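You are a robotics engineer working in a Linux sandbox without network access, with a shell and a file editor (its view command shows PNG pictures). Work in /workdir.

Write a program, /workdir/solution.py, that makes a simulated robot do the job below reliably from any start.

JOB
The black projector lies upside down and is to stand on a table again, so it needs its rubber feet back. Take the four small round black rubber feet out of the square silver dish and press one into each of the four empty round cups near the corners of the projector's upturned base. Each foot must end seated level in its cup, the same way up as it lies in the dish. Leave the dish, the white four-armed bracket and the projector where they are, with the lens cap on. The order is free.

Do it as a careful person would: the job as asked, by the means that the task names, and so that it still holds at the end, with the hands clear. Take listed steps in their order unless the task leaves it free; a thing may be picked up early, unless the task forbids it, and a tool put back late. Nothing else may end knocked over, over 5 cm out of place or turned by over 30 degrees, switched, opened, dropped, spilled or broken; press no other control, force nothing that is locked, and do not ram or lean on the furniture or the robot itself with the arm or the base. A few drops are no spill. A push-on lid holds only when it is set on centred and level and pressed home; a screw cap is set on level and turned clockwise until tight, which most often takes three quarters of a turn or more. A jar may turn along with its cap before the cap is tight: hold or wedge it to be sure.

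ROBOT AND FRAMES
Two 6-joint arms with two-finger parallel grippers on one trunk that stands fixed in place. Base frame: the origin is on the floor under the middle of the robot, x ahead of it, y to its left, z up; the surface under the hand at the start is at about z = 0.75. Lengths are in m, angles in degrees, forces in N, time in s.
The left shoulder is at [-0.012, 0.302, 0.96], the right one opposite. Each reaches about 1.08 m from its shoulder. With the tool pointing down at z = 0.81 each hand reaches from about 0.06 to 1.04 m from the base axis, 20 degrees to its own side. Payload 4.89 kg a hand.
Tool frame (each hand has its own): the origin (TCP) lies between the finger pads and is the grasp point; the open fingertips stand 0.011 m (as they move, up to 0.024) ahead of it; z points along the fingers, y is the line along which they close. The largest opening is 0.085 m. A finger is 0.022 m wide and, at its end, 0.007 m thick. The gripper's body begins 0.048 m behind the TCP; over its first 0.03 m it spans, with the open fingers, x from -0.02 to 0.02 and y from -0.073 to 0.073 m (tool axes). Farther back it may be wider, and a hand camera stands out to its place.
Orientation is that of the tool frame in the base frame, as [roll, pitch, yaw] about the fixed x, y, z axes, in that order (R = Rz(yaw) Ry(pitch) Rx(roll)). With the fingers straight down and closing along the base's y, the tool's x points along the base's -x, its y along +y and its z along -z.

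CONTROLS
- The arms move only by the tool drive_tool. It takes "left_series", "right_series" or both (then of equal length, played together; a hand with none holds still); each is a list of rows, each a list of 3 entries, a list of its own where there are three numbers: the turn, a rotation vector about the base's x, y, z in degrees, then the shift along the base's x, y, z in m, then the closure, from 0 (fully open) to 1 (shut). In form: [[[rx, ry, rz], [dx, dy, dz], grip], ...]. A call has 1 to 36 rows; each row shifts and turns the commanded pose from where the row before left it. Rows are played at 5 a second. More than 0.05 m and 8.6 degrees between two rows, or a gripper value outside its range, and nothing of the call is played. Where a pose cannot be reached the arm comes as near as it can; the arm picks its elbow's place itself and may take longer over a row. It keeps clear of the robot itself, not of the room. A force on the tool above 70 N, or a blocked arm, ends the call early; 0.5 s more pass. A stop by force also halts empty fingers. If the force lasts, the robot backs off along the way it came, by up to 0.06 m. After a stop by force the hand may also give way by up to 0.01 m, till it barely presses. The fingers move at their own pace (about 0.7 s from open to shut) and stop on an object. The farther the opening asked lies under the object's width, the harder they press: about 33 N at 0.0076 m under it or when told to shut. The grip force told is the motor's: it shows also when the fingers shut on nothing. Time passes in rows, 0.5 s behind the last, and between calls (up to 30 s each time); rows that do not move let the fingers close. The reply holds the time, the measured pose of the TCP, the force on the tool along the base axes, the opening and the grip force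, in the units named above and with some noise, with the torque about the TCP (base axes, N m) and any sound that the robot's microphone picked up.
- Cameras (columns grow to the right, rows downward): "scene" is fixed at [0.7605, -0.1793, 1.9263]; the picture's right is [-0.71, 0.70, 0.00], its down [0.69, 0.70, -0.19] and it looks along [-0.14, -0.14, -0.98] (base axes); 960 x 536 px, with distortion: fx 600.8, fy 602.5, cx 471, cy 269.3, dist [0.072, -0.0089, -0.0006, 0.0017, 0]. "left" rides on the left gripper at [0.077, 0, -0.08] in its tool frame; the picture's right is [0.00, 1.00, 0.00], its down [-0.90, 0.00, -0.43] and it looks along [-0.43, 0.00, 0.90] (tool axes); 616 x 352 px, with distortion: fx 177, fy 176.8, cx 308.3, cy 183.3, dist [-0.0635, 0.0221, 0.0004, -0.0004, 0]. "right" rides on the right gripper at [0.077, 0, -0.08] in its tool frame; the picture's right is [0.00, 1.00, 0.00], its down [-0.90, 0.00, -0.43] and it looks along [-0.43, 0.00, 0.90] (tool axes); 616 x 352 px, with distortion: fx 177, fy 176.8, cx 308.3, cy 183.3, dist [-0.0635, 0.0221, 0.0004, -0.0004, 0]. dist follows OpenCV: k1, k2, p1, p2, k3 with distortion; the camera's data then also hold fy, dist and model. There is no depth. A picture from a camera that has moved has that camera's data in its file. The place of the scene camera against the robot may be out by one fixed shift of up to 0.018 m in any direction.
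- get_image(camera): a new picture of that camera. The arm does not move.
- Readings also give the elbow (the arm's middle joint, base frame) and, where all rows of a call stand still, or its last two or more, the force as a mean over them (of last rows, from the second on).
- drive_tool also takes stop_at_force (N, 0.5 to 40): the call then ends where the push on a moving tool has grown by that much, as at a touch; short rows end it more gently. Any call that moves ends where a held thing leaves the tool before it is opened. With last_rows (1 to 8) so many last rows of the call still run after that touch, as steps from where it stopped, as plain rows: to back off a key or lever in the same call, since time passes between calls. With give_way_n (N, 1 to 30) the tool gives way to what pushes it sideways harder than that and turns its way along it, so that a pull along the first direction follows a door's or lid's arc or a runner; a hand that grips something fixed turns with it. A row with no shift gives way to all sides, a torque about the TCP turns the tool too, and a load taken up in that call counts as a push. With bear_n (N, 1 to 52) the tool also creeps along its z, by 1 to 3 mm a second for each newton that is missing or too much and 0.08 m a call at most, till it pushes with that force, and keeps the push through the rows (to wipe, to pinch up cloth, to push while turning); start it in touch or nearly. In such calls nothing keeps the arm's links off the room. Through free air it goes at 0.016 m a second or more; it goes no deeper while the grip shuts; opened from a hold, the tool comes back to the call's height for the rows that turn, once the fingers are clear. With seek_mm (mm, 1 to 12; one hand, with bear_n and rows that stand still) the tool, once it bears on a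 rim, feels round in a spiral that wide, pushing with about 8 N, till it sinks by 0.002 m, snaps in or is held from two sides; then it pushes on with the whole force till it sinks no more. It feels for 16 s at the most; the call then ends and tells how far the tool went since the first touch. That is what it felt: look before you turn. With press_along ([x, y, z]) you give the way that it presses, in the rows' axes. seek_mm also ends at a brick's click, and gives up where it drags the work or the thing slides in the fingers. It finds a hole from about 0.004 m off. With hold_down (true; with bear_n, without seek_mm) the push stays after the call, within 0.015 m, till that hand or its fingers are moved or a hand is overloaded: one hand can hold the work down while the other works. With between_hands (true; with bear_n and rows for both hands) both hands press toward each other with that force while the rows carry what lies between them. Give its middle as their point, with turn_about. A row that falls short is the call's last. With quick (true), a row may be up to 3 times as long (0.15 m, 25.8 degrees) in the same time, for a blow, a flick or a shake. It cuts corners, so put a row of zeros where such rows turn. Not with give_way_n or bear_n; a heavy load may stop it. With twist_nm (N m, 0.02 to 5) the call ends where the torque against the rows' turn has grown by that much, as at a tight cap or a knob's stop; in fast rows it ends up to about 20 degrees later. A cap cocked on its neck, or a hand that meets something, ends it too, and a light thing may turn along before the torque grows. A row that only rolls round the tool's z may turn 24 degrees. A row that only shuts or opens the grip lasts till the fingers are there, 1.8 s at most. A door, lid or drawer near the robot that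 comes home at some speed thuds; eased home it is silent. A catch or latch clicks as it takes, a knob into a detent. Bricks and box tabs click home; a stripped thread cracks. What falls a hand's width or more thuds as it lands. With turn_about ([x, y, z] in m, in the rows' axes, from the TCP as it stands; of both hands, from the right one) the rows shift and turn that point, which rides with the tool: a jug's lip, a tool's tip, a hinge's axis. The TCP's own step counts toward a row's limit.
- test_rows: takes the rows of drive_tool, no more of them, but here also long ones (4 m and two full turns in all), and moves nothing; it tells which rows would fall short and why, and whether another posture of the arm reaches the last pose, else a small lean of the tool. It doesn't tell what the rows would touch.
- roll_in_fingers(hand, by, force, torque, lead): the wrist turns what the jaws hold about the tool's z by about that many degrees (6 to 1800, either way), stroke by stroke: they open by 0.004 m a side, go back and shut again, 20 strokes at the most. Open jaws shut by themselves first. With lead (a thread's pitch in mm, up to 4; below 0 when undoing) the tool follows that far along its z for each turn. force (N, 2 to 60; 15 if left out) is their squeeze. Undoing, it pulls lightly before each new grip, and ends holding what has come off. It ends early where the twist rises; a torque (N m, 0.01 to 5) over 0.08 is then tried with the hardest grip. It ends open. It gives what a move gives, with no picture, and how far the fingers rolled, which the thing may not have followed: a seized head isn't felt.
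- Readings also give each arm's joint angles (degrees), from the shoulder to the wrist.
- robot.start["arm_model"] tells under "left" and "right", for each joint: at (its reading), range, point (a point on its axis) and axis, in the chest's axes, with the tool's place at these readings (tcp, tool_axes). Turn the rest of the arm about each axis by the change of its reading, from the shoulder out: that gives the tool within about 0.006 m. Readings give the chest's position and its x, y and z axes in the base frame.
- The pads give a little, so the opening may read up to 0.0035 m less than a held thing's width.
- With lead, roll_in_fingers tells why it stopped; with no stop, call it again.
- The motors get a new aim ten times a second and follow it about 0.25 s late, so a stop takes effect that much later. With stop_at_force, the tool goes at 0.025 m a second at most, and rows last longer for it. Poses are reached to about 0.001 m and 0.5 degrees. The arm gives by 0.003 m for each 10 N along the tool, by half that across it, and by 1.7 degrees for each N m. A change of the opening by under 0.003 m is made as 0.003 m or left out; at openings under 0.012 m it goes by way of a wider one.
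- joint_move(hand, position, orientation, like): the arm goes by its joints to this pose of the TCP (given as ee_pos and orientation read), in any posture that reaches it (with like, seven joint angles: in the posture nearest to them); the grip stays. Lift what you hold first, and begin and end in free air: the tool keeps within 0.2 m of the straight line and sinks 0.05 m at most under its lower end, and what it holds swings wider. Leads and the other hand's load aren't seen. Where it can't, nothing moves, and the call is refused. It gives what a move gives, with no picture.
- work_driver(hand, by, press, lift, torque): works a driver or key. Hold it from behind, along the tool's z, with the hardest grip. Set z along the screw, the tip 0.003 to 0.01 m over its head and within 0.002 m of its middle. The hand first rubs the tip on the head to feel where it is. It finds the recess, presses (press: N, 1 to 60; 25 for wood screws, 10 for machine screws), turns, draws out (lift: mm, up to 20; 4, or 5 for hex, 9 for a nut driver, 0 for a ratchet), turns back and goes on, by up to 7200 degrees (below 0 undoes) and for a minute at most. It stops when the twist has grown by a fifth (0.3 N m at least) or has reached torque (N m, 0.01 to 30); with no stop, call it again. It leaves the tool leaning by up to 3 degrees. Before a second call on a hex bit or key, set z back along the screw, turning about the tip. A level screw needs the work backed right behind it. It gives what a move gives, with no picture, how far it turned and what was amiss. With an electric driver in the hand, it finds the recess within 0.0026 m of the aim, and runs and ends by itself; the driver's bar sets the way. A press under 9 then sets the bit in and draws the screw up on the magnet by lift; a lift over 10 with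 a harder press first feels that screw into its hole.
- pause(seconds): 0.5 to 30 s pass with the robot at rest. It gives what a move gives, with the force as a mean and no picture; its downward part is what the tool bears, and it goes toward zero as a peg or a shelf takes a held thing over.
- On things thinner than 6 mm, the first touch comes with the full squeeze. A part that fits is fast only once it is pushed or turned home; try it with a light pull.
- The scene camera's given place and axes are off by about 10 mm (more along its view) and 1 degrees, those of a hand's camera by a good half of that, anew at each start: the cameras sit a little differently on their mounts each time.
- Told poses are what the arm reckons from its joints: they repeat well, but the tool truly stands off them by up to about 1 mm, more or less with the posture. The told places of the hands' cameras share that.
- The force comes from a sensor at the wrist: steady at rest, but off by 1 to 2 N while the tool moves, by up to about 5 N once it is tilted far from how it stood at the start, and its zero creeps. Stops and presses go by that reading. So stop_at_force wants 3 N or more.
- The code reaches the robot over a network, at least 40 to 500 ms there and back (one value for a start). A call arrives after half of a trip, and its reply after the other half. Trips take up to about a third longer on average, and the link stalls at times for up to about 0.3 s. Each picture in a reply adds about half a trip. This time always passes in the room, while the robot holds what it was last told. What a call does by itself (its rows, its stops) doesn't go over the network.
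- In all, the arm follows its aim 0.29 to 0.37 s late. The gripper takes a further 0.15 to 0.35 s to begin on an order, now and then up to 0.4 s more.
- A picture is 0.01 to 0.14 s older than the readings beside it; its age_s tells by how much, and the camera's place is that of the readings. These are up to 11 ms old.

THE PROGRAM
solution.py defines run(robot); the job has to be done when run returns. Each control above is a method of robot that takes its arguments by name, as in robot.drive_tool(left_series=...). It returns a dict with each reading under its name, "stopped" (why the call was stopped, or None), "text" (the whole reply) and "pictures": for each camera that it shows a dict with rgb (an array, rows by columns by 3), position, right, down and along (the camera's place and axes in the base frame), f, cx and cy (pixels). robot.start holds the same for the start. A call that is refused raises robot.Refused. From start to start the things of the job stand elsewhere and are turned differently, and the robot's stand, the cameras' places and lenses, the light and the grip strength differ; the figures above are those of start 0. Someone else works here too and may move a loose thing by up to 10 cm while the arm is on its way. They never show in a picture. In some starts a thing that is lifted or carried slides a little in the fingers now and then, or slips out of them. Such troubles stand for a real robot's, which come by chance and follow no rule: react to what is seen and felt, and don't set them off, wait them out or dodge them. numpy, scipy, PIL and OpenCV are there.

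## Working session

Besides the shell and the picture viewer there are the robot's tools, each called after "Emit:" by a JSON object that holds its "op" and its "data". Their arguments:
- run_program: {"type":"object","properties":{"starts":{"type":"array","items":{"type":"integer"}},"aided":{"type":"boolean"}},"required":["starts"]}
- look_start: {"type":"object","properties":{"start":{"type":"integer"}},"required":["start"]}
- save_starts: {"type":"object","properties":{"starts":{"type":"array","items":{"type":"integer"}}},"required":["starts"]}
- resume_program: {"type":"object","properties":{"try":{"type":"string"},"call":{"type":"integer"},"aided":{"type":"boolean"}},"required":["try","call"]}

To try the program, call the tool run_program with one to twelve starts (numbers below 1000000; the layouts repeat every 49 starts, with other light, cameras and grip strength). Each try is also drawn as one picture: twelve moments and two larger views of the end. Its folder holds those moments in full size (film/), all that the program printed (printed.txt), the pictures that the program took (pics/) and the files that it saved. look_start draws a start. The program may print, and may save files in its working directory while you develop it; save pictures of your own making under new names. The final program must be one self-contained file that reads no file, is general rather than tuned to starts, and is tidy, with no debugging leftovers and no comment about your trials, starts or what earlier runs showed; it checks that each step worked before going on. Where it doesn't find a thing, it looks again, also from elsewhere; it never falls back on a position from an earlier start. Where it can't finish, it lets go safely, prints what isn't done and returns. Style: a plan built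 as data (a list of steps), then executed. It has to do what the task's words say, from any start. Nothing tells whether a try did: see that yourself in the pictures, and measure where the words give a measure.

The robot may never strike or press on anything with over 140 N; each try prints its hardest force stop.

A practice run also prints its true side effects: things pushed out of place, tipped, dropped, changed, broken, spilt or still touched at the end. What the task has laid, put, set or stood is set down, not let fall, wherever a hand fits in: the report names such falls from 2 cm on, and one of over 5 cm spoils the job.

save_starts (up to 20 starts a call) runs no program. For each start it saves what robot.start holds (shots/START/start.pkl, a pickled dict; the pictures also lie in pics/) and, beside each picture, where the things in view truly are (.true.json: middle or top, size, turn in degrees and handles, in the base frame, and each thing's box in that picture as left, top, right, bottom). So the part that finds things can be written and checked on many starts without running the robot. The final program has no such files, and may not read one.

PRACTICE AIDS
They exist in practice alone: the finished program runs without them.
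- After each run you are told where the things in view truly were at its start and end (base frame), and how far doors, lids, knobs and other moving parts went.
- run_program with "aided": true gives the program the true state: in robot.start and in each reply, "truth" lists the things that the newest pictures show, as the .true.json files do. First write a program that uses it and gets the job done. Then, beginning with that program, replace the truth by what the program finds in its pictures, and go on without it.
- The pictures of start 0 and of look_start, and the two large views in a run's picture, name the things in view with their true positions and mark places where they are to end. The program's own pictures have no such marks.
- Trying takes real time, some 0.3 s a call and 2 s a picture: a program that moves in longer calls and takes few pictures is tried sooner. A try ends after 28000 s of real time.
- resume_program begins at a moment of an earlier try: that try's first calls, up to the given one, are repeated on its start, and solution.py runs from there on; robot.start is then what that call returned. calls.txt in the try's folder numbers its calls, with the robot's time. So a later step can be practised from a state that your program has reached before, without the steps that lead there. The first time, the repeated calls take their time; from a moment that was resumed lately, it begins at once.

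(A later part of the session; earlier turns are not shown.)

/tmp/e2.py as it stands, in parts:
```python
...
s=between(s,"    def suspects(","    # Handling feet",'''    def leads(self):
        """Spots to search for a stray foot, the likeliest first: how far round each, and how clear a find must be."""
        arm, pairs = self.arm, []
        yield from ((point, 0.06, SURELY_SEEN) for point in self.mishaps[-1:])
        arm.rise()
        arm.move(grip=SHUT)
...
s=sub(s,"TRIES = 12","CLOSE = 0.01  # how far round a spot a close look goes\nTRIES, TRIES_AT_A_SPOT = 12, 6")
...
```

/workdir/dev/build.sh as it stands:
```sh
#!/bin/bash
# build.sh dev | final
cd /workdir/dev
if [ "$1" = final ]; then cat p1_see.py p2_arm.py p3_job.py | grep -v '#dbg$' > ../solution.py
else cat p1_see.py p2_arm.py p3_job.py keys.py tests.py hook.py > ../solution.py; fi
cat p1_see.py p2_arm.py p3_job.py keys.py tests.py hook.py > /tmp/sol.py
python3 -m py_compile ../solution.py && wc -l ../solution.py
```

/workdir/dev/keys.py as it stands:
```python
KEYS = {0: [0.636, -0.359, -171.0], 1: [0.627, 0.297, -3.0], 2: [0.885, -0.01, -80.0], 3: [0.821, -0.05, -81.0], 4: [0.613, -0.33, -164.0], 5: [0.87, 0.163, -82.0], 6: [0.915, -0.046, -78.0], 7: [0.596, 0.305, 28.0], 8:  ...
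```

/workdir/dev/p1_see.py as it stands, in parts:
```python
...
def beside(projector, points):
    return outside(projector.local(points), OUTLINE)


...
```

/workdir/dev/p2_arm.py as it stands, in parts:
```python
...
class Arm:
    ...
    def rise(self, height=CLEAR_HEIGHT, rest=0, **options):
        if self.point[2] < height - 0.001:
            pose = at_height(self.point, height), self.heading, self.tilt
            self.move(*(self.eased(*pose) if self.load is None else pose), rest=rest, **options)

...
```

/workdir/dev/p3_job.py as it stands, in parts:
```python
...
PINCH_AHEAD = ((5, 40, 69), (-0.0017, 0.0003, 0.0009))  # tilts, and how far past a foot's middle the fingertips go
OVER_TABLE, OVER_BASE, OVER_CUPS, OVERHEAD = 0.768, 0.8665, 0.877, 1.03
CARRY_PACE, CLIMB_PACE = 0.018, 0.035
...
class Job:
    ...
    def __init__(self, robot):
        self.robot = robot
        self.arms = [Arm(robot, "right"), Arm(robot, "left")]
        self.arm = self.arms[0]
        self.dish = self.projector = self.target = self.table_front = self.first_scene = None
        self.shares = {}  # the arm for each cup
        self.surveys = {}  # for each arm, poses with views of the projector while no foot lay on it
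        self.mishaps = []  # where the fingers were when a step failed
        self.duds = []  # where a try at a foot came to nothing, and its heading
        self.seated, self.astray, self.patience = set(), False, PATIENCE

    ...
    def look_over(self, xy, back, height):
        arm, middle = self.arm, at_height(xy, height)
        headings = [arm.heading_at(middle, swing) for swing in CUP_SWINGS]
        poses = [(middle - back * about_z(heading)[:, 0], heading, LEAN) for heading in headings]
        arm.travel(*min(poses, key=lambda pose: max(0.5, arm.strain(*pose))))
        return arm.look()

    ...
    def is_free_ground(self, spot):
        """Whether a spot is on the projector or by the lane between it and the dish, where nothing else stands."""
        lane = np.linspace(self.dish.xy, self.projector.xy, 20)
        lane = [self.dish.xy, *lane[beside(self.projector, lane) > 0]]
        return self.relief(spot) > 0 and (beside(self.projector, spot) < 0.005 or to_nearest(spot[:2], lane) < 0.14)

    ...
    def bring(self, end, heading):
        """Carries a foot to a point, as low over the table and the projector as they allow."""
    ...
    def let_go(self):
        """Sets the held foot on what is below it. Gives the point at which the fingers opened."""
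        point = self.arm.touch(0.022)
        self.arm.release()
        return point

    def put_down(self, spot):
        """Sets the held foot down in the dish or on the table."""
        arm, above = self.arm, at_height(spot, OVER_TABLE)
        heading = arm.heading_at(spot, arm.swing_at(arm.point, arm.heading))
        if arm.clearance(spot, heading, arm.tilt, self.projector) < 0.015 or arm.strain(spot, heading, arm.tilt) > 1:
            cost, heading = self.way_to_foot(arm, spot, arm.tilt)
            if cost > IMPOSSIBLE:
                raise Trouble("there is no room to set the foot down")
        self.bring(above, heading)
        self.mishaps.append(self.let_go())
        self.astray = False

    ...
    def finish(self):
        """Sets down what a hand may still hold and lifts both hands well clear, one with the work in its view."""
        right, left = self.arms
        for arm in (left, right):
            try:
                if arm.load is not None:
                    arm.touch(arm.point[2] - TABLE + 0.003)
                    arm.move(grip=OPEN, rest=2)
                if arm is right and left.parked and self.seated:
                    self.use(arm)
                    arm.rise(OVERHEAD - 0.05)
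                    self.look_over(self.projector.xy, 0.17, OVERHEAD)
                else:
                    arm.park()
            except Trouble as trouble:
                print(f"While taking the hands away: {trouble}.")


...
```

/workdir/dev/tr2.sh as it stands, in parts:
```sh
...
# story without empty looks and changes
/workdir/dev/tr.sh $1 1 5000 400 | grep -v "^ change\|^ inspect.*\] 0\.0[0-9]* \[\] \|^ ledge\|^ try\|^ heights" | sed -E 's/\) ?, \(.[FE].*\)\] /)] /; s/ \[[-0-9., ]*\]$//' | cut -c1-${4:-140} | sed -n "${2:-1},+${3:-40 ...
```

```bash
cd /workdir; grep -n -B12 -A22 -m1 'STOP' runs/039_start117/dbg.txt | cut -c1-300; grep -c . runs/039_start117/dbg.txt; grep -h 'ROUGH\|^calibrated' runs/039_start80/dbg.txt | cut -c1-200; grep -c TROUBLE runs/039_*/dbg.txt
```

```text
92-moved 0.0
93-held [ 0.1 -0.1  2.3] true ([-0.8, 1.2, 2.8], 0)
94-== carry vent side rear 348.0
95-== aim vent side rear 363.7
96-  cup [0.0, -1.5] vs guess [ 0.1 -0. ] 3.4 1.0
97-  cup [0.1, -1.5] vs guess [ 0.1 -0. ] 3.5 1.0
98-  cup [-0.0, -1.5] vs guess [ 0. -0.] 3.5 1.0
99-== regrip vent side rear 369.0
100-  ledge 0.96 [-0.7, -1.0, 1.6] guess [-0.4, -0.7, -3.4] bright 67 137
101-grip floor -2.0 up -0.2 0.01 25.5
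102-held [-0.5 -0.3  2.2] true ([-0.7, 1.2, 3.2], 1)
103-== insert vent side rear 383.1
104:STOP stopped in row 3 (left hand): the held thing left the tool; the commanded pose is now the measured one [ 0.5 -1.   0. ] 0.0056
105-TROUBLE insert left arm: the foot slipped out of the fingers at [0.8997 0.2604 0.8753] [([1.047, 0.087, 0.868], 0), ([0.925, -0.015, 0.868], 0)]
106-== measure vent side rear 387.6
107-projector ([-0.2, -1.7], 0.2)
108-  cup [0.4, -1.5] vs guess [1.2 0.8] 3.4 1.0
109-  cup [0.3, -1.5] vs guess [1.1 0.7] 3.6 1.0
110-  cup [0.1, -1.4] vs guess [1.  0.9] 3.6 1.0
111-  level -0.7 local [0.1 1.3]
112-== fetch vent side rear 397.5
113-  dish score 0.69 ([0.0, -2.0], 0.0)
114-dish ([0.0, -2.0], 0.0) ([-3.2, -1.1], 0.2)
115-  inspect [0.8997 0.2604 0.8586] 0.06 [('F', 0.9800000190734863, 0, [-0.3, -1.1, 0.1])] [9.7, 15.4, -2.4]
116-  inspect [0.8897 0.2439 0.8586] 0.01 [('F', 0.9800000190734863, 0, [-0.3, -1.1, 0.1])] [-0.3, -1.1, -2.4]
117-  bench 0.23 [ 15. 180.] 100
118-  way 0.22 80 -92 40.0
119-grip floor -1.8 up 0.3 0.01 25.1
120-held [-0.3 -0.5  1.5] true ([-0.9, 0.3, 2.5], 180)
121-  dish score 0.74 ([0.0, -2.0], 0.0)
122-foot 1 [-0.4, -1.0, 0.3] 4.9 0.96
123-grip floor -2.1 up -0.2 0.0104 24.1
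124-moved 0.02
125-held [-0.2  0.3  2.3] true ([-1.4, 1.1, 2.8], 0)
126-== carry vent side rear 470.3
302
ROUGH 24.0
calibrated right 25 0.08 [-0.5  5.  19.1] [-0.72  0.53  0.13] [[-0.6, 0.0, 0.6], [-0.6, -0.1, 0.6], [-0.7, -0.1, 1.2], [-0.6, -0.0, 0.8]]
runs/039_start111/dbg.txt:0
runs/039_start112/dbg.txt:0
runs/039_start113/dbg.txt:0
runs/039_start115/dbg.txt:0
runs/039_start116/dbg.txt:0
runs/039_start117/dbg.txt:4
runs/039_start118/dbg.txt:0
runs/039_start120/dbg.txt:0
runs/039_start122/dbg.txt:0
runs/039_start123/dbg.txt:0
runs/039_start125/dbg.txt:0
runs/039_start80/dbg.txt:0
```

```bash
cd /workdir; sed -n '126,302p' runs/039_start117/dbg.txt | grep -v '^  cup\|^  try\|^  heights\|^  ledge\|dish score' | cut -c1-190 | head -70
```

```text
== carry vent side rear 470.3
== aim vent side rear 486.2
== regrip vent side rear 491.6
grip floor -2.0 up 0.2 0.0104 23.7
held [-0.6 -0.3  1.8] true ([-0.8, 1.3, 2.2], 1)
== insert vent side rear 517.2
== press vent side rear 527.1
  released ([0.0, -1.0, 3.0], 0) True
  pressed 43.6 [-6.3  0.2 42.9]
== measure vent side front 557.2
projector ([-0.2, -1.7], 0.4)
  level -0.4 local [-0.7  1.7]
== fetch vent side front 572.8
dish ([0.0, -2.0], 0.0) ([-2.7, -1.2], 0.5)
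  inspect [0.8897 0.2439 0.8586] 0.06 [] None
  inspect [ 0.582  -0.002   0.7538] 0.06 [('F', 0.4699999988079071, 0, None), ('F', 0.44999998807907104, 1, None)] None
  inspect [ 0.544  -0.0355  0.7538] 0.01 [] None
  inspect [ 0.619  -0.0555  0.75  ] 0.01 [] None
  change 2.3 [-4. 25.] None
  change 1.9 [20. 35.] None
  change 1.9 [  5. -20.] None
  change 1.9 [104.  62.] None
  inspect [0.9153 0.1308 0.8586] 0.03 [] [-131.7, 43.8, -9.4]
  inspect [0.9378 0.1188 0.8586] 0.03 [] [-109.2, 31.8, -9.4]
  inspect [0.8868 0.0948 0.8586] 0.03 [] [-38.2, 109.8, -9.4]
  inspect [1.0128 0.0723 0.8586] 0.03 [] [-34.2, -14.7, -9.4]
  inspect [0.7807 0.1421 0.8586] 0.07 [('F', 0.5199999809265137, 0, [-91.8, 93.1, -6.9])] [-118.3, -119.9, -9.4]
  inspect [0.8332 0.0781 0.8586] 0.01 [] [-91.8, 93.1, -9.4]
  inspect [0.8798 0.2263 0.8586] 0.07 [] None
  inspect [0.8455 0.0659 0.8586] 0.07 [('F', 0.46000000834465027, 1, [-87.5, 27.4, -20.3])] [-79.5, 80.9, -9.4]
  inspect [0.8375 0.0124 0.844 ] 0.01 [] [-87.5, 27.4, -24.0]
  inspect [0.9445 0.1501 0.8586] 0.07 [] [-102.5, 63.1, -9.4]
  inspect [ 0.9103 -0.0102  0.8586] 0.07 [('F', 0.5199999809265137, 1, [-18.7, -15.2, -15.3])] [-14.7, 4.8, -9.4]
  inspect [ 0.9063 -0.0302  0.847 ] 0.01 [('F', 0.5, 1, [-20.2, -14.2, -15.9])] [-18.7, -15.2, -21.0]
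  inspect [1.0093 0.074  0.8586] 0.07 [] [-37.7, -13.0, -9.4]
STOP None [ 90.6 110.3  -0.8] 0.0
  inspect [0.882 0.298 0.75 ] 0.06 [] None
  inspect [0.682 0.098 0.75 ] 0.06 [('E', 0.52, 1, None)] None
  inspect [0.723 0.168 0.75 ] 0.01 [] [-176.0, -94.0, -118.0]
  inspect [ 0.682 -0.002  0.75 ] 0.06 [('E', 0.52, 1, None)] None
  inspect [0.618  0.004  0.7538] 0.01 [] None
  inspect [ 0.682 -0.102  0.75 ] 0.06 [] None
  inspect [0.582 0.098 0.75 ] 0.06 [] None
  inspect [ 0.582 -0.102  0.75 ] 0.06 [] None
  way 6.93 20 -48 20.0
  lies 8.1 20.0 ([3.9, 24.2, 10.3], 0) None
  tip [ 0.866 -0.5   -0.   ]
  inspect [ 0.9048 -0.0292  0.847 ] 0.06 [] [-20.2, -14.2, -21.0]
  inspect [0.8791 0.0785 0.8586] 0.06 [] [-45.9, 93.5, -9.4]
  inspect [0.8897 0.2439 0.8586] 0.06 [] None
  inspect [ 0.582  -0.002   0.7538] 0.06 [] None
  change 2.4 [-4. 25.] None
  change 2.1 [12. 35.] None
  change 2.1 [26. 23.] None
  change 1.9 [-83. -40.] None
  inspect [0.9153 0.1308 0.8586] 0.03 [] [16.3, -131.2, -9.4]
  inspect [0.9333 0.1248 0.8586] 0.03 [] [-113.7, 37.8, -9.4]
  inspect [0.9333 0.1068 0.8586] 0.03 [] [-113.7, 19.8, -9.4]
  inspect [0.8148 0.1488 0.8586] 0.03 [] [-84.2, -113.2, -9.4]
  inspect [0.7807 0.1421 0.8586] 0.07 [('F', 0.5400000214576721, 0, [-92.3, 93.6, -6.9])] [-118.3, -119.9, -9.4]
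  inspect [0.8327 0.0786 0.8586] 0.01 [] [-92.3, 93.6, -9.4]
  inspect [0.8798 0.2263 0.8586] 0.07 [('F', 0.46000000834465027, 1, None)] None
  inspect [0.8643 0.2663 0.847 ] 0.01 [('E', 0.52, 1, [-31.7, 6.3, -18.5])] [-34.7, 4.3, -21.0]
  inspect [0.8455 0.0659 0.8586] 0.07 [] [-79.5, 80.9, -9.4]
  inspect [0.9445 0.1501 0.8586] 0.07 [] [-102.5, 63.1, -9.4]
  inspect [ 0.9103 -0.0102  0.8586] 0.07 [('F', 0.5400000214576721, 1, [-18.7, -15.2, -15.3])] [-14.7, 4.8, -9.4]
  inspect [ 0.9063 -0.0302  0.847 ] 0.01 [] [-18.7, -15.2, -21.0]
  inspect [1.0093 0.074  0.8586] 0.07 [] [-37.7, -13.0, -9.4]
STOP None [ 89.  112.2  -0.8] 0.0
  inspect [0.882 0.298 0.75 ] 0.06 [] None
```

```bash
cd /workdir; grep -h '^END' runs/039_start{80,112,120,118}/dbg.txt | cut -c1-200; grep -h '^  heights' runs/039_start{80,112,120,118,111}/dbg.txt | cut -c1-60 | tr '\n' ';'; ls runs/039_start112/film | tail -4
```

```text
END [([0.588, 0.172, 0.868], 0)]
END []
END [([0.762, 0.122, 0.868], 0)]
END [([0.661, -0.186, 0.868], 0), ([0.89, -0.196, 0.868], 0)]
  heights [-0.1 -0.1] [];  heights [-0.  -0.1] ([44.0, 152.0, 3.0], 0);  heights [-0.   0.1] ([219.0, -64.0, 3.0], 0);  heights [-0.1 -0. ] ([44.0, 152.0, 3.0], 0);  heights [-0.1 -0.4] ([-123.0, -401.0, -109.0], 0);  heights [ 0.1 -1. ] ([-167.0, -243.0, -109.0], 0);  heights [-0.1 -0.1] ([237.0, -147.0, 3.0], 0);  heights [0. 0.] [];  heights [0.1 0.2] ([-246.0, -359.0, -109.0], 0);  heights [-0.  -0.5] ([32.0, 155.0, 3.0], 0);  heights [-0.2 -0.3] ([224.0, -46.0, 3.0], 0);  heights [-0.3 -0.2] ([224.0, -46.0, 3.0], 0);  heights [-0.2 -0.1] [];  heights [ 0.1 -0.2] ([-7.0, -159.0, 3.0], 0);  heights [ 0.1 -0. ] [];  heights [-0.2 -0.2] ([-7.0, -158.0, 3.0], 0);  heights [-0.3 -0.3] [];  heights [ 0.1 -0. ] ([46.0, 151.0, 3.0], 0);  heights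 [-0.1  0. ] ([218.0, -67.0, 3.0], 0);  heights [-0.4 -0.5] ([47.0, 152.0, 3.0], 0);08_376s.png
09_523s.png
10_617s.png
11_715s.png
```

View /workdir/runs/039_start112/film.png

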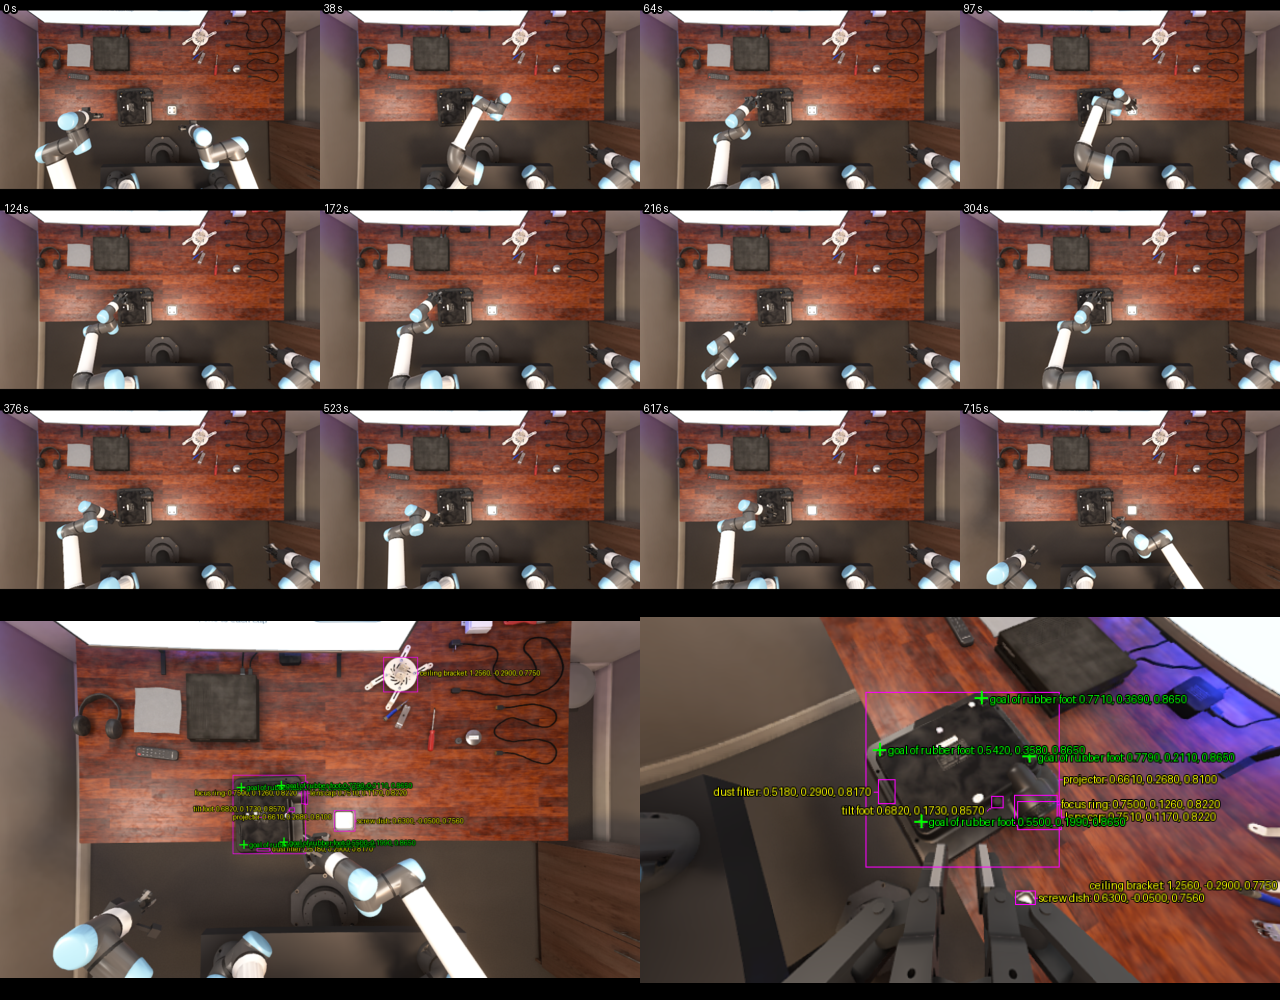

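```bash
cd /workdir; cat > /tmp/e.py <<'E'
def sub(f,a,b):
    p='/workdir/dev/'+f; s=open(p).read(); assert s.count(a)==1,(s.count(a),a); open(p,'w').write(s.replace(a,b))
S,A,J='p1_see.py','p2_arm.py','p3_job.py'
sub(J,'''        self.duds = []  # where''','''        self.rests = []  # where a foot was set down for later
        self.duds = []  # where''')
sub(J,'''        """Whether a spot is on the projector or by the lane between it and the dish, where nothing else stands."""
        lane = np.linspace(self.dish.xy, self.projector.xy, 20)
        lane = [self.dish.xy, *lane[beside(self.projector, lane) > 0]]
''','''        """Whether a spot is on the projector or near the ways on which feet are carried, where nothing else stands."""
        lane = np.linspace(self.dish.xy, self.projector.xy, 20)
        lane = [self.dish.xy, *self.rests, *lane[beside(self.projector, lane) > 0]]
''')
sub(J,'''        self.bring(above, heading)
        self.mishaps.append(self.let_go())
''','''        self.rests.append(spot[:2])
        self.bring(above, heading)
        self.mishaps.append(self.let_go())
''')
sub(J,'0.768, 0.8665, 0.877, 1.03','0.768, 0.8665, 0.877, 0.975')
sub(J,'''                    arm.rise(OVERHEAD - 0.05)
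                    self.look_over(self.projector.xy, 0.17, OVERHEAD)''','''                    arm.rise(OVERHEAD)
                    self.look_over(self.projector.xy, 0.15, OVERHEAD)''')
E
python3 /tmp/e.py; dev/build.sh dev; cat dev/tests_top.py dev/keys.py | cut -c1-220 | head -30
```

```text
1601 ../solution.py
C = lambda x, y, **k: dict(at=(x, y), cup=True, **k)
A = lambda x, y, **k: dict(at=(x, y), **k)
TESTS = {0: {1: A(-32, 38), 2: C(15, 0), 3: A(-60, 130), 4: A(40, -20, turn=1)},
         7: {1: A(-50, 5), 2: A(-80, -110), 3: C(0, 15), 4: A(60, 50, turn=1)},
         4: {1: A(0, 25), 2: A(140, 20), 3: C(11, 11), 4: A(85, 130, turn=2)},
         8: {1: C(6, 14), 2: A(-140, 20), 3: A(10, 50), 4: C(10, 12, turn=2)},
         16: {1: A(70, 20), 2: A(20, 122), 3: A(-20, -115), 4: A(-19, -56, turn=1)},
         10: {1: A(-70, 60), 2: C(14, 5), 3: A(-100, -100), 4: A(-60, 20, turn=2)}}
LIMIT = 2600
KEYS = {0: [0.636, -0.359, -171.0], 1: [0.627, 0.297, -3.0], 2: [0.885, -0.01, -80.0], 3: [0.821, -0.05, -81.0], 4: [0.613, -0.33, -164.0], 5: [0.87, 0.163, -82.0], 6: [0.915, -0.046, -78.0], 7: [0.596, 0.305, 28.0], 8: 
```

```bash
cd /workdir; python3 -c "
exec(open('dev/keys.py').read()); print(sorted(KEYS))"; cat > dev/tests.py <<'E'
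A = lambda x, y, **k: dict(at=(x, y), **k)
TESTS = {15: {3: A(-80, 60, turn=2)}, 20: {4: A(60, 30, turn=2)}, 24: {2: A(-60, -20, turn=2)}, 27: {4: A(80, 60, turn=2)},
         14: {3: A(-90, 20, turn=2)}, 17: {4: A(50, -20, turn=2)}}
LIMIT = 2000
E
dev/build.sh dev
```

```text
[0, 1, 2, 3, 4, 5, 6, 7, 8, 9, 10, 11, 12, 13, 14, 15, 16, 17, 18, 19, 20, 21, 22, 23, 24, 25, 26, 27, 28, 29, 30, 31, 32, 33, 34, 35, 36, 37, 38, 39]
1603 ../solution.py
```

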